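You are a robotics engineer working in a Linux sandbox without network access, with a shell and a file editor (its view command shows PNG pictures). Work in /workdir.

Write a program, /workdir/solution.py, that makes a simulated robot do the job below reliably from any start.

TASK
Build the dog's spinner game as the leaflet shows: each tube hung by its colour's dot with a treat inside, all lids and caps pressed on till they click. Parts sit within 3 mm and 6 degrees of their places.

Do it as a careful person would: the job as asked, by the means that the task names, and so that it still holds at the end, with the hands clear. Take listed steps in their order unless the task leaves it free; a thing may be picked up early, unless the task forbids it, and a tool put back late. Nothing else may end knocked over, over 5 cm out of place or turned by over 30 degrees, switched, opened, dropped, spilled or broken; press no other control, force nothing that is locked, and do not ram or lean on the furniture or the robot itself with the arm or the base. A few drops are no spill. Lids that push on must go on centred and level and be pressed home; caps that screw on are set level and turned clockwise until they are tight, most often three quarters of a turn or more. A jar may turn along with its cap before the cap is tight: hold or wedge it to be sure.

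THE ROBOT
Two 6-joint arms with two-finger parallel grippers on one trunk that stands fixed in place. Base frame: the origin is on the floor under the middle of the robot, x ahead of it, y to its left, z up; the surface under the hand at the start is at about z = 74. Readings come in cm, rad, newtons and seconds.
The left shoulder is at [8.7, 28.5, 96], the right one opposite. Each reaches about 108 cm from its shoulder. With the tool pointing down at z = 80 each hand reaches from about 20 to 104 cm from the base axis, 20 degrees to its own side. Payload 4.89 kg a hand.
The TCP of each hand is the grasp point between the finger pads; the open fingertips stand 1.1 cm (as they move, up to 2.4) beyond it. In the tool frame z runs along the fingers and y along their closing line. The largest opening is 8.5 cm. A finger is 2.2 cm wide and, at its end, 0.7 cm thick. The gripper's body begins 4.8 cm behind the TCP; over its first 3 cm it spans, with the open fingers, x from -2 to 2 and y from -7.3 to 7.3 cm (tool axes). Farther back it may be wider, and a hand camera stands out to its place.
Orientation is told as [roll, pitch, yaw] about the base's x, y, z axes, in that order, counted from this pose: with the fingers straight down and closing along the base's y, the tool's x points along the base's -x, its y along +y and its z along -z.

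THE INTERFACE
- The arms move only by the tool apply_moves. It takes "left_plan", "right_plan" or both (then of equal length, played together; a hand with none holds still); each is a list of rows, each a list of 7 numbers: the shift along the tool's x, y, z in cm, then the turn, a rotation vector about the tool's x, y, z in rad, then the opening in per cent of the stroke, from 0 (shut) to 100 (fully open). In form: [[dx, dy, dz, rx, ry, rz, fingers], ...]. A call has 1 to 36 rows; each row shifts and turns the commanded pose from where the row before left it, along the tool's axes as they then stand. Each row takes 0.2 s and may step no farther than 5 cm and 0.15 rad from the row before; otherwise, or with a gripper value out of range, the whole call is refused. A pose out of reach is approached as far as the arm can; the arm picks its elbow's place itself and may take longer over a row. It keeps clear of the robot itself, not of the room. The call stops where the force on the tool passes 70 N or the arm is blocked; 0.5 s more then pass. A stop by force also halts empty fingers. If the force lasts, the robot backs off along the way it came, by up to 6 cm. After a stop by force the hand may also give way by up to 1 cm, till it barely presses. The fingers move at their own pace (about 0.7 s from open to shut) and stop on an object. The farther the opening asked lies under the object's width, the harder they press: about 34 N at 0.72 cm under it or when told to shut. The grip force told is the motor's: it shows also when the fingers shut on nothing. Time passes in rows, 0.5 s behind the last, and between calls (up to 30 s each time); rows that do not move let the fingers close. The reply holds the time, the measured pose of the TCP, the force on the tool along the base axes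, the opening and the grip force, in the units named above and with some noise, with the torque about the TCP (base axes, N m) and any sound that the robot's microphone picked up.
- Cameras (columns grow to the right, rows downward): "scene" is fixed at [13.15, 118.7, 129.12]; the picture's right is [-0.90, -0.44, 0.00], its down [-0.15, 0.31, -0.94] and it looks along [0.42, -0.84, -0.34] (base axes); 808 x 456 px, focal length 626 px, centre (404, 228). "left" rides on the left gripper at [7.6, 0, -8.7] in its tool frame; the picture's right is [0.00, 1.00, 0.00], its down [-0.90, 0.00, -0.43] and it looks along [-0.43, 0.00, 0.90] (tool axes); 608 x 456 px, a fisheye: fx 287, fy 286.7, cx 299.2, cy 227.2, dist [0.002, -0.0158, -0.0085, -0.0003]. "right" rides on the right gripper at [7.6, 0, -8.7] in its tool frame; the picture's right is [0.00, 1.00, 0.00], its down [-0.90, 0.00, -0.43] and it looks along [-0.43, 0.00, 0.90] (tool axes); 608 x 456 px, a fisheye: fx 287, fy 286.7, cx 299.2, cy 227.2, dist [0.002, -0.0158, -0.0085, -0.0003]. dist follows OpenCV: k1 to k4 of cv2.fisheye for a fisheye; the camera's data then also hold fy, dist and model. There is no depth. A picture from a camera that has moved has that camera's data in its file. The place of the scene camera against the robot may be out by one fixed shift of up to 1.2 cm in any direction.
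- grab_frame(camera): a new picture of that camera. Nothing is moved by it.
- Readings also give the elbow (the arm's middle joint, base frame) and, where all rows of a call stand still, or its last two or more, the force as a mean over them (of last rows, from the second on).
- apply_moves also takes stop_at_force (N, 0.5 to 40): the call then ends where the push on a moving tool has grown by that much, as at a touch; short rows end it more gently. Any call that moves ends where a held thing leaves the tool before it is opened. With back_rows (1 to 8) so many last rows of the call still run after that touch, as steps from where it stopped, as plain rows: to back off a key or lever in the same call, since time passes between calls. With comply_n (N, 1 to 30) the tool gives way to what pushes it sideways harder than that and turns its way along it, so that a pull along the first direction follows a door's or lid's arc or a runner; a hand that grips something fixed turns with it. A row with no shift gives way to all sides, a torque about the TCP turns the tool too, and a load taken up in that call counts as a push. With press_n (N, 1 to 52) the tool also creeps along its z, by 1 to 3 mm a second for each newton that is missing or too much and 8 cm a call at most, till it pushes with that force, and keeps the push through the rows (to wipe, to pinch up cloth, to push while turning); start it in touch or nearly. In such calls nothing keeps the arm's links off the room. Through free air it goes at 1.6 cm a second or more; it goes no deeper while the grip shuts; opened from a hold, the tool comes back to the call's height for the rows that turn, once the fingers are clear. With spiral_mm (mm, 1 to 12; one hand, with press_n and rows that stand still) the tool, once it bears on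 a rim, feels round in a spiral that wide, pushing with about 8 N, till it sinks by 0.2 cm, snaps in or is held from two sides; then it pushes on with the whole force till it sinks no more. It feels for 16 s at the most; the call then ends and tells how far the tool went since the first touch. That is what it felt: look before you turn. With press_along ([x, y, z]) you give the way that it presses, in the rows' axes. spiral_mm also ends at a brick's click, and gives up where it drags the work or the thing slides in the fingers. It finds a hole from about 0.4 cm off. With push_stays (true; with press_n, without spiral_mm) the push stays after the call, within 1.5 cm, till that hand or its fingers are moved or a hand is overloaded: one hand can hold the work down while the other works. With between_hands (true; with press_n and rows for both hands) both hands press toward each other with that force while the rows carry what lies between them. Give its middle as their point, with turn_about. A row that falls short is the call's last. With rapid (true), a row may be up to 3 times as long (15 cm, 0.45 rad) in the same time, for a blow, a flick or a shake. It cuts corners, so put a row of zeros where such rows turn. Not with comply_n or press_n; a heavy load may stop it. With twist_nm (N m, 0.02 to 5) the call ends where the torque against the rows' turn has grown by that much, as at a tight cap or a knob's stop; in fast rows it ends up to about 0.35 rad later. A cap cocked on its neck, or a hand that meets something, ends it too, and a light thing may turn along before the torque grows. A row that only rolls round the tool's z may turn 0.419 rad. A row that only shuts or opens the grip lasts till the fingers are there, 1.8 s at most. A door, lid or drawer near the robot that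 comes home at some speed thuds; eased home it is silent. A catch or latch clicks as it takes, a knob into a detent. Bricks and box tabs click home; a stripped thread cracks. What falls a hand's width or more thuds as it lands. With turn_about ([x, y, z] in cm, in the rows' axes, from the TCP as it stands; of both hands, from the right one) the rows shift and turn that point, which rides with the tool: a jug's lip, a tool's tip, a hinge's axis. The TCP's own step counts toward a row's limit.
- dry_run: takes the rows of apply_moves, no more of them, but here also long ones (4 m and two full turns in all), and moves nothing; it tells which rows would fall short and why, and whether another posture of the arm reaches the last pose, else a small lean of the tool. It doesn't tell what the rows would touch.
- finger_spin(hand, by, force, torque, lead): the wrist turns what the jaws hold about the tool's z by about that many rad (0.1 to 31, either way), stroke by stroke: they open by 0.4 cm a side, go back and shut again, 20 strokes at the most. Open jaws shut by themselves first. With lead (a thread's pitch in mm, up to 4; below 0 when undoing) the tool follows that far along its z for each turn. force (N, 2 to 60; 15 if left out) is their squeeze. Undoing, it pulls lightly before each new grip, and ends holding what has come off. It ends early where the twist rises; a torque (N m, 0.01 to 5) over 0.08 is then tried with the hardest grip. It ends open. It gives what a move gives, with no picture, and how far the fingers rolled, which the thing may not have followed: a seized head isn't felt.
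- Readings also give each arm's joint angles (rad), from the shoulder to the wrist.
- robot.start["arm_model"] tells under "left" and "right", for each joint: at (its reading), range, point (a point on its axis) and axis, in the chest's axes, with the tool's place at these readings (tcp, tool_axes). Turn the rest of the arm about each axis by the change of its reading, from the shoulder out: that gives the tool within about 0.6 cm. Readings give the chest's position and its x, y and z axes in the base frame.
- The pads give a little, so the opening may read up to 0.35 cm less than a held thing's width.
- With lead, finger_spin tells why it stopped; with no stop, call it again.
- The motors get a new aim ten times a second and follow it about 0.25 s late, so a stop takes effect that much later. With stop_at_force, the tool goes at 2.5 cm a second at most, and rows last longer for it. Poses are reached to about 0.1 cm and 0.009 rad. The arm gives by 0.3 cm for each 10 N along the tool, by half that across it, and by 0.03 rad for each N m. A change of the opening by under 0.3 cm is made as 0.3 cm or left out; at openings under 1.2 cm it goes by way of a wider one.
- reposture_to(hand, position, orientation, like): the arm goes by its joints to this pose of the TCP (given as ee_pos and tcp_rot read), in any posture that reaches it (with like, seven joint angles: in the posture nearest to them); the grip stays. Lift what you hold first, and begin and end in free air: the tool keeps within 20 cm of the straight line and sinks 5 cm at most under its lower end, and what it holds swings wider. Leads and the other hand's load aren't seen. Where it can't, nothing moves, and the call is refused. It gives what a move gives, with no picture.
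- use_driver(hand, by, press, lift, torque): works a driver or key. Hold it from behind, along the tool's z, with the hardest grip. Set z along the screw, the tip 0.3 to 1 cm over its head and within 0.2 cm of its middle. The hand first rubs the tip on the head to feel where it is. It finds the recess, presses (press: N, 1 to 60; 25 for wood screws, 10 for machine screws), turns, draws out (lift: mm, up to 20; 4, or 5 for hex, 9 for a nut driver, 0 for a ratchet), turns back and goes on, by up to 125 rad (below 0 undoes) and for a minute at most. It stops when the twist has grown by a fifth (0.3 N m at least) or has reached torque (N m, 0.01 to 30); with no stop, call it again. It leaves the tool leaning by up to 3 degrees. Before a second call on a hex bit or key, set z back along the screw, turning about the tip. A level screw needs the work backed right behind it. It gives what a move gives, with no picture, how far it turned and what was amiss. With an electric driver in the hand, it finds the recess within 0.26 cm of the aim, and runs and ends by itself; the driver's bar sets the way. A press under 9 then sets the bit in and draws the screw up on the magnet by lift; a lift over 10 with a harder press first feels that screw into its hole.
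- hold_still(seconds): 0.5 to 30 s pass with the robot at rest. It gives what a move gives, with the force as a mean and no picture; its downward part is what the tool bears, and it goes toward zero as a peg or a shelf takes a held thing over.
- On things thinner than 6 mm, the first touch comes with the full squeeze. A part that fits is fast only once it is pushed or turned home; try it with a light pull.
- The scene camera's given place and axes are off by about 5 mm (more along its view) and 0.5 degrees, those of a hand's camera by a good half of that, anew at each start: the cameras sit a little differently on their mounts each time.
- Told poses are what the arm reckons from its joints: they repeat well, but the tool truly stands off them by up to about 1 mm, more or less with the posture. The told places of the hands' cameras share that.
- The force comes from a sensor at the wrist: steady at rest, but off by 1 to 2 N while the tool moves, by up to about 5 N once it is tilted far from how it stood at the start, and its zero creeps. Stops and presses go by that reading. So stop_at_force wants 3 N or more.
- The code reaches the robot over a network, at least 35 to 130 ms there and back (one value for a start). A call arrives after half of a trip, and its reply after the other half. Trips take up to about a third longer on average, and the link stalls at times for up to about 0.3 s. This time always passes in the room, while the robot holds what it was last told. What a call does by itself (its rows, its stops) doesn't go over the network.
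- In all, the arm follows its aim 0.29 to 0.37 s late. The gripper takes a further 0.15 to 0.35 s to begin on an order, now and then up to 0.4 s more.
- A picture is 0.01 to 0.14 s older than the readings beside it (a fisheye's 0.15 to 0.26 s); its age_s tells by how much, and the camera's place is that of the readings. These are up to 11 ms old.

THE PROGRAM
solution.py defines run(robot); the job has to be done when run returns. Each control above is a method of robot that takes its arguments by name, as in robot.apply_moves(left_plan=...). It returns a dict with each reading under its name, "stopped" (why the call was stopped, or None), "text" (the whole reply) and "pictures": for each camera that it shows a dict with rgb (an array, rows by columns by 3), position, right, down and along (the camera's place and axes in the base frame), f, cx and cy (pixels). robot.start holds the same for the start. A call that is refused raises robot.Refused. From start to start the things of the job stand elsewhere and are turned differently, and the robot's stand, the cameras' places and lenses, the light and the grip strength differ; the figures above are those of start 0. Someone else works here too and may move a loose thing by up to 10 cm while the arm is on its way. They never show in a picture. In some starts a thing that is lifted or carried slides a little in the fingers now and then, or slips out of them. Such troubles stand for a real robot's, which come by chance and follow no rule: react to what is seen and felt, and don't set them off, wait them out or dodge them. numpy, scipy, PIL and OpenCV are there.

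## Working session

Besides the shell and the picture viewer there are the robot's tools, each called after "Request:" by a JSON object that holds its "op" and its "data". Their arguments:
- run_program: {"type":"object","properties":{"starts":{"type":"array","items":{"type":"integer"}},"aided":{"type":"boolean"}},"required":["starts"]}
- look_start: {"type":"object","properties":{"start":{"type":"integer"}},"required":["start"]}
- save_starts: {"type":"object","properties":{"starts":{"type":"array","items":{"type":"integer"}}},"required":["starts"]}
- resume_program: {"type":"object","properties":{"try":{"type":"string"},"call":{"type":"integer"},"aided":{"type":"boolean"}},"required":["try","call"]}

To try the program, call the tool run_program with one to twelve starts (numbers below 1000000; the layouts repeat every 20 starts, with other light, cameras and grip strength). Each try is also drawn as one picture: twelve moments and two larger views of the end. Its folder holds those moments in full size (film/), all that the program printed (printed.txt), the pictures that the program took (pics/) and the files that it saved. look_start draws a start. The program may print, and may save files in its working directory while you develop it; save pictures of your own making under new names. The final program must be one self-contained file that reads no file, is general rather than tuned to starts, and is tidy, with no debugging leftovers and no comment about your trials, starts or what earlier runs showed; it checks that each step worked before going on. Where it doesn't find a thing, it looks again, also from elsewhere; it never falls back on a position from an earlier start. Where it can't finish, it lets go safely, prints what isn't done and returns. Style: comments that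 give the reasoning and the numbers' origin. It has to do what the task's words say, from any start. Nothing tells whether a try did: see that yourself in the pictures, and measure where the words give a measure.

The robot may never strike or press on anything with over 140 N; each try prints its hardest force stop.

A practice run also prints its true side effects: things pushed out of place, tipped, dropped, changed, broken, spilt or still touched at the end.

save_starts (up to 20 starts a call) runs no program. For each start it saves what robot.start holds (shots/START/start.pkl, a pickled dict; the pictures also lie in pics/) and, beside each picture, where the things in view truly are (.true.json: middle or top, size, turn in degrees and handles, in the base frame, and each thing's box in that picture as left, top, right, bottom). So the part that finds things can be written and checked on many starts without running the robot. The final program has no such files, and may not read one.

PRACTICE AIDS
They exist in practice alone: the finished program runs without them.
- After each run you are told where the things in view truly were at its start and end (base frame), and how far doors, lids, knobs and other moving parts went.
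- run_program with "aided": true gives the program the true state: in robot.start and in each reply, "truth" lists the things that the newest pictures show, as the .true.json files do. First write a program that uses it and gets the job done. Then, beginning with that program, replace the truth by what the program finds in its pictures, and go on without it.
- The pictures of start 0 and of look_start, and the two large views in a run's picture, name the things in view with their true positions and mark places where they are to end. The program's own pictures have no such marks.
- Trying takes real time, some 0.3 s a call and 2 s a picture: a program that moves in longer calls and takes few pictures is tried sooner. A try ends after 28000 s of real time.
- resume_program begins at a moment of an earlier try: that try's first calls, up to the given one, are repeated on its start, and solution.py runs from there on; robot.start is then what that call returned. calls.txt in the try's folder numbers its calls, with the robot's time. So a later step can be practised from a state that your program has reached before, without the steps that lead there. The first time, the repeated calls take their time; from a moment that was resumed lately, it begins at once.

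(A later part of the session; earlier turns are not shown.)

```bash
cd /workdir && cat src/c_finding.py src/d_arm.py
```

```text
# ---------------------------------------------------------------------------- finding things

UNSEEN, GREY, WHITE, BROWN, RED, YELLOW, BLUE, GREEN, OTHER = range(9)
CELL = 0.4
# The part of the room that the arms can reach with the hand pointing down.
XS, YS = np.arange(28, 108, CELL), np.arange(-72, 64, CELL)


def tints(rgb):
    """ln(red / green) and ln(blue / green): unlike brightness, these hardly change with shade."""
    logs = np.log(np.maximum(rgb, 0) + 6.0)
    return logs[..., [0, 2]] - logs[..., [1]]


def table_tint(views, table):
    """One camera's colour cast: the commonest tint in front of the robot is the grey table's."""
    points = grid(np.arange(45, 86), np.arange(-40, 31), [table])
    found = np.vstack([tints(view.colours(view.project(points)[None])[0][view.shows(points, ())]) for view in views])
    counts, u, v = np.histogram2d(*found.T, bins=120, range=[(-0.6, 0.6)] * 2)
    i, j = np.unravel_index(ndimage.gaussian_filter(counts, 3).argmax(), counts.shape)
    return np.array([u[i], v[j]]) + 0.005


def colour_classes(view):
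    """Each pixel's class. The limits lie midway between the tints measured on the things."""
    rgb = cv2.GaussianBlur(view.rgb.astype(np.float32), (0, 0), 0.7)
    u, v = np.moveaxis(tints(rgb) - view.arm.cast, -1, 0)
    u = np.where(rgb[..., 0] > 248, np.maximum(u, 0.06), u)  # a clipped channel reads too low
    v = np.where(rgb[..., 2] > 248, np.maximum(v, 0), v)
    green = np.ascontiguousarray(view.rgb[..., 1])
    neutral = (abs(u) < 0.1) & (abs(v) < 0.14)
    bright = rgb[..., 1] > 1.17 * cv2.medianBlur(green, 81)  # against the table around it
    classes = np.select(
        [u > 0.62, (v < -0.68) & (u > -0.2), (u < -0.15) & (v > 0.15), (u < -0.25) & (v < -0.15),
         neutral & bright, neutral, (u > 0.05) & (v < -0.12)],
        [RED, YELLOW, BLUE, GREEN, WHITE, GREY, BROWN], OTHER).astype(np.uint8)
    for solid in view.fingers:
        edges = np.vstack([np.linspace(a, b, 8) for a, b, _, _ in solid.edges()])
        corners = cv2.convexHull(view.project(carry(view.tool, edges)).astype(np.int32))
        cv2.fillConvexPoly(classes, corners, UNSEEN)
    pixels = grid(*map(np.arange, classes.shape))[:, ::-1]
    classes[~view.framed(pixels).reshape(classes.shape)] = UNSEEN
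    return classes


def sample(image, uv):
    uv = np.asarray(uv, np.float32)
    return cv2.remap(image, uv[..., 0], uv[..., 1], cv2.INTER_NEAREST)


def shifted(layer, offset):
    """The map whose value at each cell is the layer's at that cell plus the offset."""
    M = np.array([[1, 0, -offset[1] / CELL], [0, 1, -offset[0] / CELL]])
    return cv2.warpAffine(layer, M, layer.shape[::-1])


# Points that lie within each part, where every picture must show its colour, and points just
# beside it, which many pictures see past. A lid's sides are as dark as the table; its top counts.
PROBES = {
    'board': (grid(np.linspace(-15, 15, 9), (-6, 3.5, 6), [2.5]),
              np.vstack([grid(np.linspace(-15, 15, 9), (-8.5, 8.5), [2.5]), grid((-17.5, 17.5), (-5, 0, 5), [2.5])])),
    'post': (grid((-0.6, 0.6), (-1.7, 1.7), (1, 4, 7, 10.5)),
             np.vstack([grid((-1.7, 1.7), (-1.5, 1.5), (1, 7, 10.5)), grid([0], (-2.9, 2.9), (1, 7, 10.5))])),
    'tube': (np.vstack([lathe((1.6, 1), (1.6, 4), (1.6, 8.5), count=6), grid((-2.6, -2.3, 2.3, 2.6), [0], [6])]),
             np.vstack([lathe((3, 1), (3, 8.5), count=6), grid([0], (-2.6, 2.6), [6])])),
    'treat': (np.vstack([circle(0.6, 1, 6), [[0, 0, 1]]]), circle(1.9, 1, 8)),
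    'lid': (circle(1.8, 1.5, 12), np.vstack([circle(3.3, 1.5, 8), circle(0.4, 1.5, 4)])),
    'cap': (grid((-0.8, 0.8), (-2, 0, 2), (0.5, 1.5)),
            np.vstack([grid((-2, 2), (-1.8, 0, 1.8), [1.5]), grid((-0.6, 0.6), (-3.2, 3.2), [1.5])])),
}
ROUND = ('treat', 'lid')


def turned_to_pins(T, views, others):
    """The tube's pose, turned about its axis to where its hubs and pins show best."""
    def score(turn):
        tried = T @ level((0, 0, 0), turn)
        strengths = [0.0]
        for view in views:
            in_camera = inverse(view.camera()) @ tried
            uv, normals, points = visible_outline(SHAPES['tube'], in_camera, view, others)
            stubs = abs(points[:, 0]) > 2.2
            if stubs.any():
                strengths.extend(edge_strength(view, uv[stubs], normals[stubs], 0.5).max(1))
        return np.mean(np.sqrt(strengths))

    return T @ level((0, 0, 0), max(np.arange(-90, 90, 5) * DEG, key=score))


class Survey:
    """Pictures from all over the table, merged into level maps of what colour is where."""

    def __init__(self, views, table):
        self.views, self.table = views, table
        self.classes = {view: colour_classes(view) for view in views}
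        self.layers = {}

    def cell_pixels(self, view, height):
        return view.project(grid(XS, YS, [self.table + height])).reshape(len(XS), len(YS), 2)

    def share(self, colour, height):
        """For each cell at this height, the share of the pictures that show the colour there."""
        height = round(height * 2) / 2
        if height not in self.layers:
            self.layers[height] = np.array([sample(self.classes[view], self.cell_pixels(view, height))
                                            for view in self.views])
        layer = self.layers[height]
        return ((layer == colour).sum(0) / ((layer != UNSEEN).sum(0) + 0.3)).astype(np.float32)

    def table_top(self):
        """The cells of the table: the hull of the grey patches over 100 cm2, and a 2 cm wooden rim."""
        patches, _ = ndimage.label(ndimage.binary_opening(self.share(GREY, 0) > 0.5, iterations=2))
        cells = np.argwhere((patches > 0) & (np.bincount(patches.ravel())[patches] * CELL ** 2 > 100))
        top = np.zeros(patches.shape, np.uint8)
        cv2.fillConvexPoly(top, cv2.convexHull(cells[:, ::-1].astype(np.int32)), 1)
        return ndimage.binary_dilation(top, iterations=round(2 / CELL))

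    def clutter(self):
        """Cells where hardly a picture shows the table or its rim: something stands there."""
        bare = self.share(GREY, 0) + self.share(BROWN, 0)
        return ndimage.binary_opening(bare < 0.15) & self.table_top()

    def candidates(self, kind, colour, rest, area, count):
        """The likeliest poses of a part that lies in the area in the way that `rest` gives."""
        inside, beside = (carry(rest, points) for points in PROBES[kind])
        probes = [(p, 1 / len(inside)) for p in inside] + [(p, -0.8 / len(beside)) for p in beside]
        shares = {z: self.share(colour, z) for z in {p[2] for p, _ in probes}}
        still = kind in ROUND and abs(rest[2, 2]) > 0.9
        yaws = np.arange(0, 1 if still else 180 if rest[2, 2] > 0.9 else 360, 5 if kind == 'board' else 10) * DEG
        scores = np.array([sum(weight * shifted(shares[p[2]], carry(level((0, 0, 0), yaw), p)) for p, weight in probes)
                           for yaw in yaws])
        best = scores.max(0) * area
        peaks = np.argwhere((best == ndimage.maximum_filter(best, 7)) & (best > 0.2))
        peaks = sorted(peaks, key=lambda cell: -best[tuple(cell)])[:count]
        return [level((XS[i], YS[j], self.table), yaws[scores[:, i, j].argmax()]) @ rest for i, j in peaks]

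    def judge(self, kind, colour, T, others):
        """Fits a candidate to its nearest pictures. Gives its pose and a grade from 0 to 1."""
        shape, probes = SHAPES[kind], PROBES[kind][0]
        middle = carry(T, shape.centre)
        views = [view for view in self.views if view.shows(carry(T, probes), others).mean() > 0.6]
        views = sorted(views, key=lambda view: np.linalg.norm(view.camera()[:3, 3] - middle))[:4]
        if not views:
            return T, 0.0
        turn = 0 if kind in ROUND and abs(T[2, 2]) > 0.9 else 0.4 / shape.radius + 0.05
        T, support = fit(shape, T, views, (0.6, 0.6, 0, 0, 0, turn), others, about=level(middle, 0))
        if kind == 'tube' and support > 0.4:
            T, support = fit(shape, turned_to_pins(T, views, others), views, (0.3, 0.3, 0, 0, 0, 0.05), others,
                             about=level(middle, 0))
        points = carry(T, probes)
        seen = np.concatenate([sample(self.classes[view], view.project(points)[None])[0][view.shows(points, others)]
                               for view in views] + [[OTHER]])
        return T, np.nan_to_num(support) * np.mean(seen == colour)

    def wall(self, board):
        """The x of the card stands' foot: a long step from grey to white behind the board."""
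        layers = []
        for view in self.views:
            uv = self.cell_pixels(view, 0)
            neutral = np.isin(sample(self.classes[view], uv), (GREY, WHITE))
            shade = np.where(neutral, np.log(view.colours(uv)[..., 1].clip(1)), np.nan)
            layers.append((shade[3:] - shade[:-3]).clip(-0.3, 0.3)[:, abs(YS - board[1, 3]) < 40])
        layers = np.array(layers)
        step = (np.nansum(layers, 0) / np.isfinite(layers).sum(0).clip(1)).mean(1) * (XS[3:] > board[0, 3] + 7)
        return XS[step.argmax() + 1] if step.max() > 0.05 else XS[-1]


# ---------------------------------------------------------------------------- the arms


class Setback(Exception):
    """A step did not work or something is not where it was. The table is looked over anew."""


class Arm:
    """One arm. The robot's rows are relative, so this keeps track of the pose that it aims at."""

    def __init__(self, robot, name):
        self.robot, self.name = robot, name
        self.side = 1 if name == 'left' else -1
        self.readings = robot.start
        self.aim = self.measured()
        self.asked = self.opening()
        self.heard = ''
        self.mount = np.zeros(6)  # how the camera stands off its told pose
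        self.cast = np.zeros(2)  # the camera's colour cast
        self.load = self.load_pose = None  # the part in the fingers, and its pose in the tool's axes
        self.base = np.array(robot.start['arm_model'][name]['point'][0]) + robot.start['chest position']

    def measured(self):
        T = pose(self.readings[self.name + '_ee_pos'])
        T[:3, :3] = Rotation.from_euler('xyz', self.readings[self.name + '_tcp_rot']).as_matrix() @ DOWN
        return T

    def opening(self):
        return self.readings[self.name + '_opening']

    def squeeze(self):
        return self.readings[self.name + '_grip_force']

    def force(self):
        return np.array(self.readings.get(self.name + '_mean force', self.readings[self.name + '_ft_force']))

    def look(self):
        return View(self.robot.grab_frame(camera=self.name)['pictures'][self.name], self)

    # The lengths below are those of robot.start['arm_model']: the wrist's centre lies 24.2 behind
    # the TCP, 13.3 beside the arm's plane and 10 beyond the forearm; the two long links make 81.7.

    def bearing(self, T):
        """The direction of the arm's plane, and the wrist's centre as seen from the shoulder."""
        wrist = T[:3, 3] - 24.2 * T[:3, 2] - self.base
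        aside = np.arcsin(min(1, 13.3 / np.hypot(*wrist[:2])))
        return np.arctan2(wrist[1], wrist[0]) + self.side * aside, wrist

    def slack(self, T):
        """By how many cm the arm could stretch farther in this pose; below 0 if it can't take it."""
        bearing, wrist = self.bearing(T)
        if abs(wrap(yaw_and_lean(T)[0] - bearing)) > 163 * DEG:  # the last joint ends at 175
            return -1.0
        normal = np.array([-np.sin(bearing), np.cos(bearing), 0])
        forearm = wrist - (wrist @ normal) * normal - 10 * unit(np.cross(T[:3, 2], normal))
        return 80.5 - np.linalg.norm(forearm)

    def between(self, start, goal, step):
        """Poses along a straight line. The hand turns the way round that its last joint allows."""
        ends = []
        for T in (start, goal):
            (yaw, lean), bearing = yaw_and_lean(T), self.bearing(T)[0]
            ends.append(np.array([*T[:3, 3], bearing + wrap(yaw - bearing), lean]))
        change = ends[1] - ends[0]
        count = int(np.ceil(max(np.linalg.norm(change[:3]) / step, np.linalg.norm(change[3:]) / 0.12, 1)))
        inner = [ends[0] + change * k / count for k in range(1, count)]
        return [tool_pose(p[:3], p[3], p[4]) for p in inner] + [goal]

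    def move(self, *goals, opening=None, step=4.0, touch=None):
        """Goes through the poses. Gives why it stopped early, or None.

        With touch, it goes slowly and stops where the push on the tool has grown by that much.
        """
        if opening is not None:
            self.asked = float(np.clip(opening, 0, STROKE))
        poses = [self.aim]
        for goal in goals:
            poses += self.between(poses[-1], goal, step)
        poses += [poses[-1]] * 2  # the arm follows 0.35 s late; two still rows let it arrive
        options = {'stop_at_force': touch} if touch else {}
        self.heard = ''
        for first in range(0, len(poses) - 1, 36):
            stretch = poses[first:first + 37]
            steps = [inverse(a) @ b for a, b in zip(stretch, stretch[1:])]
            rows = [np.round([*T[:3, 3], *Rotation.from_matrix(T[:3, :3]).as_rotvec(), 100 * self.asked / STROKE], 6)
                    .tolist() for T in steps]
            self.readings = self.robot.apply_moves(**{self.name + '_plan': rows}, **options)
            self.heard += str(self.readings.get('heard') or '')
            self.aim = stretch[-1]
            if self.readings['stopped']:
                self.aim = self.measured()
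                return self.readings['stopped']
        return None

    def go(self, *goals, **how):
        """A move through free air that has to arrive."""
        stopped = self.move(*goals, **how)
        miss = inverse(self.aim) @ self.measured()
        # Poses are reached to 1 mm and 0.009 rad; beyond that it is the tracked aim that is off.
        if np.linalg.norm(miss[:3, 3]) > 0.15 or Rotation.from_matrix(miss[:3, :3]).magnitude() > 0.012:
            self.aim = self.measured()
        if stopped or np.linalg.norm(miss[:3, 3]) > 1.5:
            raise Setback(f'the {self.name} arm did not arrive: {stopped}')


# ---------------------------------------------------------------------------- free space

FINE = 0.2
MARGINS = (0.2, 0.4, 0.8, 1.4, 2.2)
STAND_HEIGHT, STAND_SLOPE = 27.0, 5.3  # the steeper card stand's top is 5 cm behind its foot
CLUTTER_HEIGHT = 2.5  # the other kits' pieces on the table are about 2 cm high


@functools.lru_cache(maxsize=None)
def hand_points(opening):
    """Points on the fingers, the gripper, its camera and the wrist, in the tool's axes."""
    behind = [box((3, 9.6), (-2.2, 2.2), (-7.2, -12.5)), lathe((4.5, -14), (5.5, -29), count=12)]
    points = []
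    for k, corners in enumerate(hand_solids(opening) + behind):
        faces = corners[ConvexHull(corners).simplices]
        points += [corners] + [along(face[i - 1], face[i], 0.5 if k < 2 else 1.5) for face in faces for i in range(3)]
    return np.unique(np.vstack(points).round(2), axis=0)


class Room:
    """A map of how high things stand. What is clear of it at one height is clear straight above."""

    def __init__(self, things, clutter, wall, table):
        self.table = table
        size = (round(len(YS) * CELL / FINE), round(len(XS) * CELL / FINE))
        heights = CLUTTER_HEIGHT * cv2.resize(clutter.astype(np.float32), size)
        x = XS[0] + FINE * np.arange(size[1])
        heights = np.maximum(heights, ((x - wall + 0.5) * STAND_SLOPE).clip(0, STAND_HEIGHT)[:, None]).astype(np.float32)
        solids = [carry(T, solid.corners) for shape, T in things for solid in shape.solids]
        for corners in solids:
            footprint = np.zeros(heights.shape, np.float32)
            outline = cv2.convexHull(np.column_stack(self.cells(corners, heights.shape)[::-1]).astype(np.int32))
            cv2.fillConvexPoly(footprint, outline, float(corners[:, 2].max() - table))
            heights = np.maximum(heights, footprint)
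        disks = [cv2.getStructuringElement(cv2.MORPH_ELLIPSE, (2 * round(m / FINE) + 1,) * 2) for m in MARGINS]
        self.heights = np.array([cv2.dilate(heights, disk) for disk in disks])

    @staticmethod
    def cells(points, shape):
        cells = np.rint((points[:, :2] - [XS[0], YS[0]]) / FINE).astype(int)
        return cells[:, 0].clip(0, shape[0] - 1), cells[:, 1].clip(0, shape[1] - 1)

    def clearance(self, points):
        """How many of the MARGINS the points keep from everything; 0 if they touch."""
        i, j = self.cells(points, self.heights.shape[1:])
        return int((points[:, 2] - self.table > self.heights[:, i, j] + 0.15).all(1).sum())

    def hand_clearance(self, T, *openings):
        return self.clearance(carry(T, np.vstack([hand_points(round(opening, 1)) for opening in openings])))
```

```bash
cd /workdir && cat src/e_plan.py src/f_job.py
```

```text
# ---------------------------------------------------------------------------- parts and grips

STAGES = ('post', 'tube', 'treat', 'lid', 'cap')  # the leaflet's order
COUNTS = {'post': 4, 'tube': 3, 'treat': 3, 'lid': 3, 'cap': 4}
COLOURS = {'post': BROWN, 'treat': BROWN, 'lid': WHITE, 'cap': GREEN}
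# Where a part is gripped: the height of that point on its axis, how far behind the fingertips
# the point lies, and the part's width along its x and y. A tube is never taken across its pins.
GRIPS = {
    'post': (9.1, 1.9, (1.8, 4.2)),
    'tube': (7.4, 1.9, (None, 4.2)),
    'treat': (1.1, 0.7, (2.2, 2.2)),
    'lid': (0.85, 0.55, (4.9, 4.9)),
    'cap': (0.85, 0.55, (2.5, 4.9)),
}
LEANS = np.array([0, 10, -10, 18, -18, 26, -26, 34]) * DEG
GAPS = (1.0, 0.45)  # between each finger and the part, on the way down: the usual and a tight one
RELEASE_GAP = 0.5
CRAMPED = (np.inf, 6, 3, 1, 0.3, 0)  # the cost of a pose by how many MARGINS it keeps


@dataclass(eq=False)
class Part:
    kind: str
    colour: int
    pose: np.ndarray
    place: int = None  # its number along the board once it is fitted

    @property
    def shape(self):
        return SHAPES[self.kind]

    def grip_point(self):
        return carry(self.pose, (0, 0, GRIPS[self.kind][0]))

    def closing_lines(self):
        """The level directions along which the fingers can close on it, with its width there."""
        widths = GRIPS[self.kind][2]
        if self.kind in ROUND and abs(self.pose[2, 2]) > 0.9:
            return [(np.array([np.cos(a), np.sin(a), 0]), widths[0]) for a in np.arange(0, 360, 15) * DEG]
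        return [(sign * self.pose[:3, k], widths[k]) for k in (0, 1) for sign in (1, -1)
                if widths[k] and abs(self.pose[2, k]) < 0.15]


@dataclass
class Grip:
    """One way to take a part."""
    arm: Arm
    part: Part
    tool: np.ndarray
    width: float
    opening: float
    cost: float


@dataclass
class Plan:
    """A grip, and the pose to which it takes the part: a place on the board or a spot on the table."""
    grip: Grip
    goal: np.ndarray
    place: int
    cost: float


def gripping_pose(part, closing, width, lean, table):
    """The tool's pose with the pads on the part's grip point, but 2.5 mm off the table at least."""
    T = tool_pose(part.grip_point(), np.arctan2(-closing[0], closing[1]), lean)
    T = T @ pose((0, 0, GRIPS[part.kind][1] - fingertip(width)))
    tips = carry(T, box((-1.1, 1.1), [0], [fingertip(width)]))
    return raised(T, max(0, table + 0.25 - tips[:, 2].min()))


def turned_to_closing(goal, in_hand, closing):
    """The goal of a round part, turned about its axis so that the fingers close along `closing`."""
    now = (goal @ inverse(in_hand))[:3, 1]
    return goal @ level((0, 0, 0), np.arctan2(closing[1], closing[0]) - np.arctan2(now[1], now[0]))


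# ---------------------------------------------------------------------------- the job

TABLE = 74.0  # as the task gives it; each arm measures it anew on the board
SURVEY_HEIGHT = 31.0  # over the table: the fingertips pass 3 cm over the card stands
FOUND = 0.5  # the share of its outline that a part must show where it is thought to be
TOUCH = 4.0  # stop_at_force wants 3 N or more
STIFFNESS = 17.0  # N for each cm that the aim lies beyond a touch: the arm and the pads give


class Job:
    def __init__(self, robot):
        self.arms = [Arm(robot, 'right'), Arm(robot, 'left')]
        self.table = TABLE
        self.board = None
        self.dots = None  # the colours of the three places for tubes
        self.parts = []
        self.clutter = np.zeros((len(XS), len(YS)), bool)
        self.wall = XS[-1]

    # ---- what is where

    def things(self, *but):
        """The shapes and poses of the board and all parts but these."""
        things = [(part.shape, part.pose) for part in self.parts if part not in but]
        return things + ([(SHAPES['board'], self.board)] if self.board is not None and 'board' not in but else [])

    def room(self, *but):
        return Room(self.things(*but, *[arm.load for arm in self.arms]), self.clutter, self.wall, self.table)

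    def loose(self, kind=None):
        return [part for part in self.parts if part.place is None and kind in (None, part.kind)]

    def fitted(self, kind, place):
        return next((part for part in self.parts if part.kind == kind and part.place == place), None)

    def open_places(self, kind):
        return [place for place in range(COUNTS[kind]) if not self.fitted(kind, place)]

    def mates(self, kind, place):
        """The fitted parts that take this one."""
        if kind == 'tube':
            return [self.fitted('post', place), self.fitted('post', place + 1)]
        return [] if kind == 'post' else [self.fitted('post' if kind == 'cap' else 'tube', place)]

    def home(self, kind, place):
        """The pose in which a part belongs, from where its mates were last seen. For a treat, the
        one from which it is dropped: its middle just over the tube's mouth."""
        mates = self.mates(kind, place)
        if kind == 'post':
            at = carry(self.board, (SLOT_X[place], 0, SLOT_FLOOR))
        elif kind == 'tube':
            at = np.mean([carry(post.pose, (0, 0, FORK_FLOOR + PIN_RADIUS - PIN_Z)) for post in mates], 0)
            at[:2] = np.mean([carry(post.pose, (0, 0, POST_TOP - 1))[:2] for post in mates], 0)
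        else:
            height = {'treat': TUBE_TOP - 0.15, 'lid': TUBE_TOP - SKIRT, 'cap': POST_TOP - SKIRT}[kind]
            at = carry(mates[0].pose, (0, 0, height))
            at[:2] = carry(mates[0].pose, (0, 0, mates[0].shape.high[2]))[:2]
        return level(at, np.arctan2(self.board[1, 0], self.board[0, 0]))

    def shift_board(self, T):
        """Takes a new measure of the board; what is fitted to it goes along."""
        for part in self.parts:
            if part.place is not None:
                part.pose = T @ inverse(self.board) @ part.pose
        self.board = T

    # ---- moving about

    def ceiling(self):
        """A height over all parts, also over a post that someone has set down elsewhere."""
        tops = [carry(part.pose, part.shape.corners)[:, 2].max() for part in self.parts if part.place is not None]
        return max(tops + [self.table + POST_TOP]) + 1.3

    def aloft(self, T, carried=None):
        """The pose straight over T in which the hand, and the points that it carries, are at the ceiling."""
        points = hand_points(4.0) if carried is None else np.vstack([hand_points(4.0), carried])
        return raised(T, max(0, self.ceiling() - carry(T, points)[:, 2].min()))

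    def carried(self, arm):
        return carry(arm.load_pose, arm.load.shape.corners) if arm.load else np.zeros((0, 3))

    def parking(self, arm):
        return tool_pose((48, 48 * arm.side, self.table + SURVEY_HEIGHT), 0)

    def travel(self, arm, goal, opening=None):
        """Straight up, over everything to the goal and straight down to it. The other arm makes way."""
        for other in self.arms:
            if other is not arm and np.linalg.norm(other.aim[:3, 3] - self.parking(other)[:3, 3]) > 3:
                self.route(other, self.parking(other))
        self.route(arm, goal, opening)

    def route(self, arm, goal, opening=None):
        room, carried = self.room(), self.carried(arm)
        points = np.vstack([hand_points(round(max(arm.opening(), opening or 0), 1)), carried])
        start, end = self.aloft(arm.aim, carried), self.aloft(goal, carried)
        best = None
        # Where the hand would swing into a stand or out of reach, it turns nearer to the robot.
        for back, up in itertools.product((0, 8, 16, 24), (0, 3)):
            turns = [pose((-back, 0, up)) @ T for T in (start, end)] if back or up else []
            corners = [start] + turns + [end]
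            poses = [T for a, b in zip(corners, corners[1:]) for T in arm.between(a, b, 2.0)]
            worth = min(min(room.clearance(carry(T, points)), 3) * (arm.slack(T) > -0.5) for T in poses)
            if best is None or worth > best[0]:
                best = worth, corners
            if worth == 3:
                break
        if not best[0]:
            raise Setback(f'the {arm.name} arm has no free way')
        if start[2, 3] > arm.aim[2, 3] + 0.5:
            arm.go(start)
        arm.go(*best[1][1:], *([goal] if end[2, 3] > goal[2, 3] else []), opening=opening)

    # ---- looking over the table

    def survey_views(self):
        """Each camera takes six pictures of its half; the farthest row leans to see the stands."""
        views = []
        for arm in self.arms:
            for x, y, lean in ((48, 42, 0), (64, 42, 0), (78, 42, 12), (78, 13, 12), (64, 13, 0), (48, 13, 0)):
                self.travel(arm, tool_pose((x, y * arm.side, self.table + SURVEY_HEIGHT), 0, lean * DEG), STROKE)
                views.append(arm.look())
            arm.cast = table_tint(views[-6:], self.table)
        return views

    def find_board(self, survey):
        shape, tried = SHAPES['board'], []
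        for T in survey.candidates('board', BROWN, np.eye(4), survey.table_top(), 2):
            views = sorted(survey.views, key=lambda view: np.linalg.norm(view.camera()[:3, 3] - T[:3, 3]))[:6]
            for half_turn in (0, np.pi):
                found, support = fit(shape, T @ level((0, 0, 0), half_turn), views, (1, 1, 0.5, 0, 0, 0.05))
                # The outline fits both ways round; the dots lie along one side only.
                dots = carry(found, [(x, DOT_Y, BOARD_TOP) for x in DOT_X])
                seen = np.array([sample(survey.classes[view], view.project(dots)[None])[0] for view in views])
                dots = max(itertools.permutations((RED, YELLOW, BLUE)), key=lambda order: (seen == order).sum())
                tried.append((np.nan_to_num(support) + (seen == dots).mean(), found, dots))
        if not tried or max(entry[0] for entry in tried) < 0.6:
            raise Setback('the board is not to be seen')
        _, found, self.dots = max(tried, key=lambda entry: entry[0])
        if self.board is not None:
            self.shift_board(found)
        self.board = found

    def calibrate_cameras(self):
        """Four close views of the board, turned and leant, show where each camera really sits."""
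        for arm in self.arms[::-1]:
            views = []
            x, y = min(self.board[0, 3] - 2, 76), self.board[1, 3] + 3 * arm.side
            for back, yaw, lean in ((0, -75, 0), (0, 75, 0), (2, 0, -15), (2, 0, 28)):
                self.travel(arm, tool_pose((x - back, y, self.table + 17), yaw * DEG, lean * DEG))
                views.append(arm.look())
            for _ in range(3):
                self.board, support = calibrate(arm, views, self.board, ())
            if not support > FOUND:
                arm.mount = np.zeros(6)
                self.board = None
                raise Setback('the board was not where it had been seen')
            self.table += (self.board[2, 3] - TABLE) / 4

    def find_parts(self, survey):
        """Finds the parts that are still loose, the tall ones first: they hide the others."""
        self.parts = [part for part in self.parts if part.place is not None]
        area = survey.table_top() & (XS < self.wall)[:, None]
        cells = grid(XS, YS)

        def covered(things, margin):
            mask = np.zeros(len(cells), bool)
            for shape, T in things:
                outline = ConvexHull(carry(T, shape.corners)[:, :2]).equations
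                near = np.linalg.norm(cells - T[:2, 3], axis=1) < 2 * shape.radius + margin
                mask[near] |= (cells[near] @ outline[:, :2].T + outline[:, 2]).max(1) < margin
            return mask.reshape(area.shape)

        wanted = [('tube', self.dots[place], 1) for place in self.open_places('tube')]
        wanted += [(kind, COLOURS[kind], len(self.open_places(kind))) for kind in ('post', 'cap', 'lid', 'treat')]
        for kind, colour, count in wanted:
            if not count:
                continue
            others = self.things()
            tried = [survey.judge(kind, colour, T, others)
                     for T in survey.candidates(kind, colour, np.eye(4), area & ~covered(others, 0.6), count + 3)]
            found = []
            for T, grade in sorted(tried, key=lambda entry: -entry[1]):
                if grade > 0.42 and len(found) < count and all(np.linalg.norm((T - U)[:2, 3]) > 1.8 for U in found):
                    found.append(T)
            self.parts += [Part(kind, colour, T) for T in found]
        self.clutter = survey.clutter() & ~covered(self.things(), 2.5)

    def look_over_table(self):
        first = self.board is None
        views = self.survey_views()
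        survey = Survey(views, self.table)
        self.find_board(survey)
        self.wall = survey.wall(self.board)
        if first:
            self.calibrate_cameras()
            survey = Survey(views, self.table)
        self.find_parts(survey)

    # ---- choosing what to do

    def strain(self, arm, T, carried, room, *openings):
        """The cost of taking this pose from above: infinite if out of reach or in the way of something."""
        slack = min(arm.slack(T), arm.slack(self.aloft(T, carried)))
        if slack < 0.5 or T[1, 3] * arm.side < -28:  # farther across is the other arm's side
            return np.inf
        return CRAMPED[room.hand_clearance(T, *openings)] + 0.4 * max(0, 3 - slack)

    def grips(self, part, leans=LEANS):
        room, grips = self.room(part), []
        for arm, (closing, width), lean in itertools.product(self.arms, part.closing_lines(), leans):
            T = gripping_pose(part, closing, width, lean, self.table)
            carried = carry(inverse(T) @ part.pose, part.shape.corners)
            # An upright hand sees and presses best; one that leans its camera up sees least.
            cost = abs(lean) / (10 * DEG) * (1 if lean > 0 else 1.4) + 0.1 * abs(wrap(yaw_and_lean(T)[0]))
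            cost += 1.5 * (part.kind == 'post' and width > 2) + 0.01 * max(0, -T[1, 3] * arm.side)
            for k, gap in enumerate(GAPS):
                strain = self.strain(arm, T, carried, room, width, width + 2 * gap)
                if strain < np.inf:
                    grips.append(Grip(arm, part, T, width, width + 2 * gap, cost + strain + 3 * k))
                if strain <= CRAMPED[2]:
                    break
        return sorted(grips, key=lambda grip: grip.cost)

    def best_plan(self, grips, home, place, room, closings):
        """The cheapest plan that takes one of the grips to `home`, or None.

        closings are the directions in which the fingers may close there; none means any.
        """
        best = None
        for grip in grips:
            if best and grip.cost >= best.cost:
                break
            part = grip.part
            in_hand = inverse(grip.tool) @ part.pose
            if part.kind in ROUND:
                goals = [turned_to_closing(home, in_hand, sign * line) for line in closings for sign in (1, -1)]
            else:
                goals = [home, home @ level((0, 0, 0), np.pi)]
            for goal in goals:
                T = goal @ inverse(in_hand)
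                if max(abs(T[:3, 1] @ line) for line in closings) < 0.95:
                    continue
                cost = grip.cost + 0.1 * abs(yaw_and_lean(T)[0]) + self.strain(
                    grip.arm, T, carry(in_hand, part.shape.corners), room, grip.width, grip.width + 2 * RELEASE_GAP)
                if cost < (best.cost if best else np.inf):
                    best = Plan(grip, goal, place, cost)
        return best

    def direct_plan(self, kind, place, grips):
        # A lid that is held from front and back keeps its tube from tipping on the pins under the push.
        lengthwise, crosswise = self.board[:3, 0], self.board[:3, 1]
        closings = [lengthwise, crosswise] if kind in ('post', 'treat') else [crosswise]
        grips = [grip for grip in grips if kind != 'tube' or grip.part.colour == self.dots[place]]
        room = self.room(*self.mates(kind, place))
        return self.best_plan(grips, self.home(kind, place), place, room, closings)

    def free_spots(self, part):
        """Open spots on the table, the nearest first. Between the parts there is table for sure."""
        room = self.room(part)
        known = np.vstack([carry(T, shape.corners)[:, :2] for shape, T in self.things()])
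        outline = ConvexHull(known).equations
        spots = grid(np.arange(40, 84, 2.0), np.arange(-40, 41, 2.0))
        spots = spots[(spots @ outline[:, :2].T + outline[:, 2]).max(1) < -2.5]
        free = ndimage.distance_transform_edt(room.heights[0] < 0.1)[room.cells(spots, room.heights.shape[1:])] * FINE
        worth = np.minimum(free, 7) - 0.05 * np.linalg.norm(spots - part.pose[:2, 3], axis=1)
        chosen = []
        for k in np.argsort(-worth):
            if free[k] > 4.5 and len(chosen) < 8 and all(np.linalg.norm(spots[k] - spot) > 9 for spot in chosen):
                chosen.append(spots[k])
        return chosen

    def detour_plan(self, part, place, grips):
        """A plan to set the part down where, and turned so that, it can be taken to its place."""
        room, was, best = self.room(part), part.pose, None
        lines = [np.array([np.cos(a), np.sin(a), 0]) for a in np.arange(0, 180, 30) * DEG]
        for spot, yaw in itertools.product(self.free_spots(part), [0] if part.kind in ROUND else (0, 45, 90, 135)):
            plan = self.best_plan(grips, level((*spot, self.table), yaw * DEG), None, room, lines)
            if plan:
                part.pose = plan.goal
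                onward = self.direct_plan(part.kind, place, self.grips(part))
                part.pose = was
                if onward and (best is None or plan.cost + 2 * onward.cost < best[0]):
                    best = plan.cost + 2 * onward.cost, plan
                if best and best[0] < plan.grip.cost + 4:
                    break

    def next_plan(self, kind):
        """The hardest place goes first, while there is the widest choice of parts for it."""
        grips = sorted((grip for part in self.loose(kind) for grip in self.grips(part)), key=lambda grip: grip.cost)
        places = self.open_places(kind)
        plans = [plan for plan in (self.direct_plan(kind, place, grips) for place in places) if plan]
        if plans:
            easy = [plan for plan in plans if plan.grip.cost < min(other.grip.cost for other in plans) + 4]
            return max(easy, key=lambda plan: plan.cost)
        for part in dict.fromkeys(grip.part for grip in grips):
            place = self.dots.index(part.colour) if kind == 'tube' else places[0]
            plan = self.detour_plan(part, place, [grip for grip in grips if grip.part is part])
            if plan:
                return plan
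        raise Setback(f'no {kind} is seen where it can be taken')

    # ---- taking a part

    def measure(self, part, view, spread, about=None):
        """Fits the part to a new picture. Gives whether it is there."""
        about = level(carry(part.pose, part.shape.centre), 0) if about is None else about
        T, support = fit(part.shape, part.pose, [view], spread, self.things(part), about)
        if support > FOUND:
            part.pose = T
        return support > FOUND

    def check_neighbours(self, part, view):
        """Whatever stands near the part must still be where the plan reckons with it."""
        for other in self.loose():
            if other is not part and np.linalg.norm((other.pose - part.pose)[:2, 3]) < 16:
                others = self.things(other)
                if view.shows(carry(other.pose, PROBES[other.kind][0]), others).mean() > 0.7:
                    turn = 0.05 * (other.kind not in ROUND)
                    if fit(other.shape, other.pose, [view], (0.4, 0.4, 0, 0, 0, turn), others)[1] < 0.35:
                        raise Setback(f'a {other.kind} has been moved')

    def pick(self, grip):
        arm, part = grip.arm, grip.part
        in_hand = inverse(grip.tool) @ part.pose
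        lean = yaw_and_lean(grip.tool)[1]
        turn = 0 if part.kind in ROUND and abs(part.pose[2, 2]) > 0.9 else 0.1

        def aimed():
            closing = (part.pose @ inverse(in_hand))[:3, 1]
            return gripping_pose(part, closing, grip.width, lean, self.table)

        self.travel(arm, self.aloft(grip.tool), grip.opening)
        view = arm.look()
        if not self.measure(part, view, (0.6, 0.6, 0, 0, 0, turn)):
            raise Setback(f'the {part.kind} is not where it was')
        self.check_neighbours(part, view)
        if arm.move(self.aloft(aimed()), aimed(), touch=TOUCH + 1):
            raise Setback(f'the fingers met something on the way to the {part.kind}')
        if not self.measure(part, arm.look(), (0.3, 0.3, 0.05, 0, 0, turn / 2)):
            raise Setback(f'the {part.kind} is not between the fingers')
        miss = inverse(arm.measured()) @ aimed()
        if np.linalg.norm(miss[:2, 3]) > 0.15 or abs(miss[1, 0]) > 0.03:
            arm.move(aimed(), touch=TOUCH + 1)
        # A treat dents from 7 N on. Asking for 2.5 mm under its width squeezes it with about 4 N.
        arm.move(opening=grip.width - 0.27 if part.kind == 'treat' else 0)
        arm.load, arm.load_pose = part, inverse(arm.measured()) @ part.pose
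        self.check_load(arm, grip.width, arm.look())

    def check_load(self, arm, width, view):
        """Makes sure that the part is in the fingers, and measures how it sits there."""
        part = arm.load
        part.pose = view.tool @ arm.load_pose
        if abs(arm.opening() - width) < 0.4 and arm.squeeze() > 1:
            # Between the pads a part can slide along the tool's x and z and turn about its y.
            about = pose(part.grip_point())
            about[:3, :3] = view.tool[:3, :3]
            tilt = 0 if part.kind == 'treat' else 1
            for slide, turn in ((0.15, 0.015), (1.0, 0.15)):
                if self.measure(part, view, (slide, 0.15, slide, 0.01 * tilt, turn * tilt, 0.02 * tilt), about):
                    arm.load_pose = inverse(view.tool) @ part.pose
                    return
        raise Setback(f'the {part.kind} is not in the fingers')

    def release(self, arm, width):
        arm.load.pose = arm.measured() @ arm.load_pose
        arm.move(opening=width + 2 * RELEASE_GAP)
        arm.load = None

    # ---- putting it in its place

    def measure_board(self, view):
        T, support = fit(SHAPES['board'], self.board, [view], (0.4, 0.4, 0.15, 0.004, 0.004, 0.02), self.things('board'))
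        if not support > FOUND:
            raise Setback('the board is not where it was')
        self.shift_board(T)

    def measure_fitted(self, part, view):
        """A post may lean by 2 degrees in its slot; a tube swings on its pins."""
        if part.kind == 'post':
            return self.measure(part, view, (0.02, 0.02, 0.03, 0.02, 0.02, 0.01), part.pose @ pose((0, 0, 0.8)))
        return self.measure(part, view, (0.1, 0.1, 0.05, 0.08, 0.01, 0.01), part.pose @ pose((0, 0, PIN_Z)))

    def tool_for(self, arm, goal):
        """The tool's pose that brings the load to the goal, with the closing line level."""
        T = goal @ inverse(arm.load_pose)
        T = tool_pose(T[:3, 3], *yaw_and_lean(T))
        end = (0, 0, PIN_Z if arm.load.kind == 'tube' else 0)  # the end that has to go in
        return pose(carry(goal, end) - carry(T @ arm.load_pose, end)) @ T

    def lookout(self, arm, over, mates):
        """A pose at or near `over` from which the camera sees the mates' tops past the load."""
        if len(mates) != 1:
            return over
        rim = carry(mates[0].pose, circle(2.1, mates[0].shape.high[2], 12))
        yaw = yaw_and_lean(over)[0]
        for back in (0, 2, 4, 6):
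            T = pose(back * np.array([np.cos(yaw), np.sin(yaw), 0])) @ raised(over, 3)
            to_load = inverse(T @ arm.load_pose)
            if arm.slack(T) < 0:
                break
            over = raised(T, -3)
            if arm.load.shape.hides(carry(to_load, rim), carry(to_load @ T, CAMERA), 0.1).mean() < 0.3:
                break
        return raised(over, 3) if arm.slack(raised(over, 3)) > 0 else over

    def install(self, plan):
        grip, place = plan.grip, plan.place
        arm, part, kind = grip.arm, grip.part, grip.part.kind
        mates = self.mates(kind, place)
        turned = inverse(self.home(kind, place))[:3, :3] @ plan.goal[:3, :3]

        def seated():
            goal = self.home(kind, place)
            goal[:3, :3] = goal[:3, :3] @ turned
            return self.tool_for(arm, goal)

        def look(*what):
            view = arm.look()
            self.check_load(arm, grip.width, view)
            self.measure_board(view)
            for mate in what:
                self.measure_fitted(mate, view)

        # How far over its seat a part first meets its mate: the slot's depth, the hubs' way down
        # the posts, the skirt.
        entry = {'post': BOARD_TOP - SLOT_FLOOR, 'tube': 2.5, 'treat': 0, 'lid': SKIRT, 'cap': SKIRT}[kind]
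        for attempt in range(5):
            self.travel(arm, self.lookout(arm, self.aloft(seated(), self.carried(arm)), mates))
            look(*mates)
            over = self.aloft(seated(), self.carried(arm))
            if arm.move(over, raised(seated(), entry + 1.0), touch=TOUCH + 1):
                raise Setback(f'the {kind} met something on its way down')
            look(*(mates if kind == 'tube' else ()))
            if kind == 'treat':
                arm.move(seated(), touch=TOUCH)
                break
            arm.move(raised(seated(), entry + 0.6), raised(seated(), -0.5), touch=TOUCH)
            short = (arm.measured() - seated())[2, 3]
            if short < 0.45:
                break
            arm.move(raised(seated(), entry + 1.0))
        else:
            raise Setback(f'the {kind} does not go in')
        clicked = kind in ('lid', 'cap') and self.press(arm, 30)
        self.release(arm, grip.width)
        part.place = place
        if kind == 'treat':
            part.pose = mates[0].pose @ pose((0, 0, 0.3))
        if kind in ('lid', 'cap') and not clicked:
            self.press_home(arm, part)

    def press(self, arm, most):
        """Pushes straight down from a touch, harder step by step, until it clicks or `most` N are reached."""
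        start, zero, clicked = arm.aim, arm.force()[2] - 2, 'snap' in arm.heard
        depth = 0.0
        while not clicked and depth < most / STIFFNESS + 0.3 and arm.force()[2] - zero < most:
            depth += 0.4
            arm.move(raised(start, -depth), step=0.2)
            clicked = 'snap' in arm.heard
        # The arm springs back by what the force had bent it; the fingers open only once it has.
        arm.move(raised(arm.aim, max(0, arm.force()[2] - zero - 2) / STIFFNESS))
        return clicked

    def press_home(self, arm, part):
        """Presses a lid or cap with the fingertips, which bear more than the grip's friction."""
        opening = 2.8  # the tips stand on a lid's ring, to both sides of the pins
        top = carry(part.pose, (0, 0, part.shape.high[2]))
        room, options = self.room(part, *self.mates(part.kind, part.place)), []
        for presser, sign, lean in itertools.product(self.arms, (1, -1), (0, 8 * DEG, -8 * DEG)):
            closing = sign * self.board[:3, 1]
            T = tool_pose(top, np.arctan2(-closing[0], closing[1]), lean) @ pose((0, 0, -fingertip(opening)))
            options.append((self.strain(presser, T, None, room, opening) + 40 * abs(lean) + (presser is not arm), presser, T))
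        cost, arm, T = min(options, key=lambda option: option[0])
        if cost == np.inf:
            raise Setback(f'the {part.kind} is out of reach for a press')
        self.travel(arm, raised(self.aloft(T), 2), opening)
        self.measure_board(arm.look())
        T = pose(carry(part.pose, (0, 0, part.shape.high[2])) - top) @ T
        arm.move(raised(T, 1.0), raised(T, -0.6), touch=TOUCH)
        return self.press(arm, 52)

    def set_down(self, arm, goal, width):
        """Puts the load on the table."""
        self.travel(arm, self.aloft(self.tool_for(arm, goal), self.carried(arm)))
        self.check_load(arm, width, arm.look())
        T = self.tool_for(arm, goal)
        arm.move(self.aloft(T, self.carried(arm)), raised(T, -0.2 * (arm.load.kind != 'treat')), touch=TOUCH)
        self.release(arm, width)

    # ---- the whole

    def free_hands(self):
        for arm in self.arms:
            if arm.load:
                arm.move(opening=min(STROKE, arm.opening() + 2))
                arm.load = None

    def build(self):
        for arm in self.arms:
            arm.go(raised(arm.aim, max(0, self.table + SURVEY_HEIGHT - arm.aim[2, 3])))
        known = False
        for _ in range(4):
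            try:
                if not known:
                    self.look_over_table()
                for kind in STAGES:
                    while self.open_places(kind):
                        plan = self.next_plan(kind)
                        self.pick(plan.grip)
                        if plan.place is None:
                            self.set_down(plan.grip.arm, plan.goal, plan.grip.width)
                        else:
                            self.install(plan)
                return
            except Setback as why:
                print('Setback:', why)
                self.free_hands()


def run(robot):
    job = Job(robot)
    job.build()
    for arm in job.arms:
        job.route(arm, job.parking(arm))
    missing = [f'{len(job.open_places(kind))} {kind}s' for kind in STAGES if job.open_places(kind)]
    print('Not done: ' + ', '.join(missing) if missing else 'Done.')
```

```bash
cd /workdir && cat dev/debug.py dev/load.py dev/build.py dev/mont.py; ls runs | tail -8; ls runs/010_start20 runs/010_start20/film; ls runs/010_start20/pics | wc -l; ls runs/010_start20/pics | sed -n '100,140p'
```

```text
# ======================= development hooks (not part of the final file)
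import pickle, time, traceback
np.set_printoptions(precision=2, suppress=True, linewidth=200)
_LOG, _TR, _S = [], [], {'truth': None}
_NAMES = {'post': 'forked post', 'lid': 'tube lid', 'cap': 'post cap', 'treat': 'treat ball', 'tube': ' tube', 'board': 'spinner board'}
def _tr(*a): _TR.append(f'[{len(_LOG)}] ' + ' '.join(str(x) for x in a))
def _dump():
    pickle.dump(_LOG, open('calls.pkl', 'wb')); open('trace.txt', 'w').write('\n'.join(_TR) + '\n')
class _Logged:
    def __init__(s, r):
        s.r = r; s.start = r.start; s.Refused = r.Refused
        pickle.dump({k: v for k, v in r.start.items() if k != 'pictures'}, open('start0.pkl', 'wb'))
    def __getattr__(s, name):
        def call(**kw):
            r = getattr(s.r, name)(**kw); d = {k: v for k, v in r.items() if k not in ('pictures', 'text')}
            if r.get('pictures'): d['pictures'] = {c: {k: v for k, v in p.items() if k != 'rgb'} for c, p in r['pictures'].items()}
            _LOG.append((name, kw, d))
            if name == 'grab_frame': _S['truth'] = r.get('truth')
            return r
        return call
def _err(kind, T):
    c = carry(T, SHAPES[kind].centre); s = f'at {c} tilt {np.degrees(angle_between(T[:3, 2], np.array([0, 0, 1.]))):.1f}'
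    m = [t for t in _S['truth'] or [] if t['name'].endswith(_NAMES[kind]) and np.linalg.norm(c - t['centre']) < 2.5]
    if m:
        t = min(m, key=lambda t: np.linalg.norm(c - t['centre']))
        s += f" | err {c - t['centre']} tt {t['tilt']}" + ('' if kind in ROUND else f" yaw {(np.degrees(np.arctan2(T[1, 0], T[0, 0])) - t['yaw'] + 90) % 180 - 90:.1f}")
    return s
def _wrap(cls, name, after=None, before=None):
    if not hasattr(cls, name): return
    f = getattr(cls, name)
    def g(*a, **k):
        if before: before(*a, **k)
        r = f(*a, **k)
        if after: after(r, *a, **k)
        return r
    setattr(cls, name, g)
_fit = fit
def fit(*a, **k):
    r = _fit(*a, **k); _S['fit'] = r; _S.setdefault('fits', []).append((len(_LOG), a, k, r)) if _S.get('keep') else 0; return r
def _moved(r, arm, *goals, **k):
    m = arm.measured(); miss = inverse(goals[-1] if goals else arm.aim) @ m
    _LOG[-1][2]['aim'] = goals[-1] if goals else arm.aim
    if k.get('touch') or r or arm.heard or k.get('step', 4) < 1 or not goals:
        _tr('   move', arm.name[0], 'z', round(m[2, 3], 2), 'miss', miss[:3, 3], 'F', arm.force(), 'op', arm.opening(), arm.squeeze(), arm.heard, (r or '')[:75].replace('the force on the tool changed by', 'TOUCH') if r and 'changed by' not in r else 'TOUCH' if r else '')
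_wrap(Arm, 'move', _moved)
_wrap(Job, 'measure', lambda r, j, p, *a, **k: _tr('   measure', p.kind, round(float(_S['fit'][1]), 2), _err(p.kind, _S['fit'][0])))
_wrap(Job, 'measure_board', lambda r, j, v: _tr('   board', round(float(_S['fit'][1]), 2), _err('board', j.board)))
_wrap(Job, 'check_load', lambda r, j, arm, *a, **k: _tr('   load', carry(arm.load_pose, arm.load.shape.centre), np.degrees(arm.load_pose[:2, 2])))
_wrap(Job, 'pick', before=lambda j, g: _tr('PICK', g.part.kind, g.arm.name, g.part.pose[:3, 3], 'yaw/lean', np.degrees(yaw_and_lean(g.tool)).round(), 'w', g.width, g.opening, 'cost', round(g.cost, 1)))
_wrap(Job, 'install', before=lambda j, p: _tr('INSTALL', p.grip.part.kind, p.place), after=lambda r, *a: _dump())
_wrap(Job, 'set_down', before=lambda j, a, g, *r: _tr('SET DOWN', g[:3, 3]))
_wrap(Job, 'press_home', before=lambda j, *a: _tr('PRESS HOME'))
_wrap(Job, 'look_over_table', lambda r, j, *a: _tr('SURVEY table', round(j.table, 2), 'wall', round(j.wall, 1), [a.mount for a in j.arms], [(p.kind, p.pose[:2, 3].round().astype(int).tolist(), round(p.pose[2, 2])) for p in j.loose()]))
_sb = Setback.__init__
Setback.__init__ = lambda s, *a: (_tr('SETBACK', *a), _sb(s, *a))[1]
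_run = run
def run(robot):
    t = time.process_time()
    try: _run(_Logged(robot))
    except Exception: _tr('CRASH', traceback.format_exc()); print(traceback.format_exc()[-400:])
    _tr('END cpu', round(time.process_time() - t)); _dump()
import glob,pickle,sys,time
src=''.join(open(f).read() for f in sorted(glob.glob('/workdir/src/*.py')))
exec(compile(src,'solution','exec'),globals())
np.set_printoptions(precision=3,suppress=True,linewidth=170)
sys.path.insert(0,'/workdir/dev')
from mont import montage
class FakeArm:
    def __init__(s,name): s.name=name; s.mount=np.zeros(6); s.last=None; s.balance=None
    def measured(s):
        T=pose(s.last[s.name+'_ee_pos']); T[:3,:3]=Rotation.from_euler('xyz',s.last[s.name+'_tcp_rot']).as_matrix()@DOWN; return T
    def opening(s): return s.last[s.name+'_opening']
def load(run,arms=None):
    L=pickle.load(open(f'/workdir/runs/{run}/log.pkl','rb')); arms=arms or {h:FakeArm(h) for h in('left','right')}; V=[]
    for l in L:
        if 'pic' not in l or l['cam']=='scene': continue
        a=arms[l['cam']]; a.last=l['last']; v=View(l['pic'],a); v.tag=l['tag']; v.truth=l['reply'].get('truth'); V.append(v)
    return V,arms
def draw(view,items,others=(),half=None,scale=3,size=None):
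    """crop around first item with outline dots"""
    sh,T=items[0]; uv=view.project(carry(T,sh.corners)); c=(uv.min(0)+uv.max(0))/2; half=half or (uv.max(0)-uv.min(0)).max()/2+10
    if size: scale=size/2/half
    n=int(2*half*scale); M=np.array([[scale,0,n/2-scale*c[0]],[0,scale,n/2-scale*c[1]]])
    im=cv2.warpAffine(view.rgb[:,:,::-1].copy(),M,(n,n),flags=cv2.INTER_CUBIC)
    for sh,T in items:
        P,_=sh.outline(carry(inverse(T),view.camera()[:3,3])); P=carry(T,P); ok=view.shows(P,others)
        for q in view.project(P[ok])@M[:,:2].T+M[:,2]: cv2.circle(im,(int(q[0]*16),int(q[1]*16)),14,(255,0,255),-1,cv2.LINE_AA,4)
    return im
import glob,sys
s=''.join(open(f).read() for f in sorted(glob.glob('/workdir/src/*.py')))
if sys.argv[1:]!=['final']: s+=open('/workdir/dev/debug.py').read()+''.join(open(f).read() for f in sys.argv[1:])
compile(s,'solution.py','exec'); open('/workdir/solution.py','w').write(s); print(s.count('\n'),'lines')
import sys,glob,cv2,numpy as np,pickle
def montage(ims,cols,out,scale=1.0):
    h=max(i.shape[0] for i in ims); w=max(i.shape[1] for i in ims)
    rows=(len(ims)+cols-1)//cols
    M=np.zeros((rows*h,cols*w,3),np.uint8)
    for k,i in enumerate(ims): M[k//cols*h:k//cols*h+i.shape[0],k%cols*w:k%cols*w+i.shape[1]]=i
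    if scale!=1: M=cv2.resize(M,None,fx=scale,fy=scale,interpolation=cv2.INTER_AREA if scale<1 else cv2.INTER_CUBIC)
    cv2.imwrite(out,M)
if __name__=='__main__':
    d=sys.argv[1]; cols=int(sys.argv[2]); sc=float(sys.argv[3]); ims=[]
    for n in sys.argv[4:]:
        f=sorted(glob.glob(f'{d}/pics/{int(n):03d}_*.png'))[0]; im=cv2.imread(f)
        cv2.putText(im,n,(4,20),0,.7,(0,255,255),2); ims.append(im)
    montage(ims,cols,'/workdir/v/m.png',sc)
009_start2
009_start3
009_start5
009_start8
009_start9
010_start20
010_start21
010_start23
runs/010_start20:
calls.pkl
calls.txt
film
film.png
pics
printed.txt
solution.py
start0.pkl
trace.txt

runs/010_start20/film:
00_0s.png
01_27s.png
02_65s.png
03_97s.png
04_126s.png
05_164s.png
06_230s.png
07_287s.png
08_359s.png
09_450s.png
10_620s.png
11_693s.png
244
153_right.png
155_right.json
155_right.png
161_right.json
161_right.png
163_right.json
163_right.png
166_right.json
166_right.png
169_right.json
169_right.png
171_right.json
171_right.png
177_right.json
177_right.png
179_right.json
179_right.png
182_right.json
182_right.png
185_right.json
185_right.png
187_right.json
187_right.png
193_right.json
193_right.png
195_right.json
195_right.png
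198_right.json
198_right.png
201_right.json
201_right.png
203_right.json
203_right.png
210_left.json
210_left.png
212_left.json
212_left.png
215_left.json
215_left.png
218_left.json
218_left.png
```

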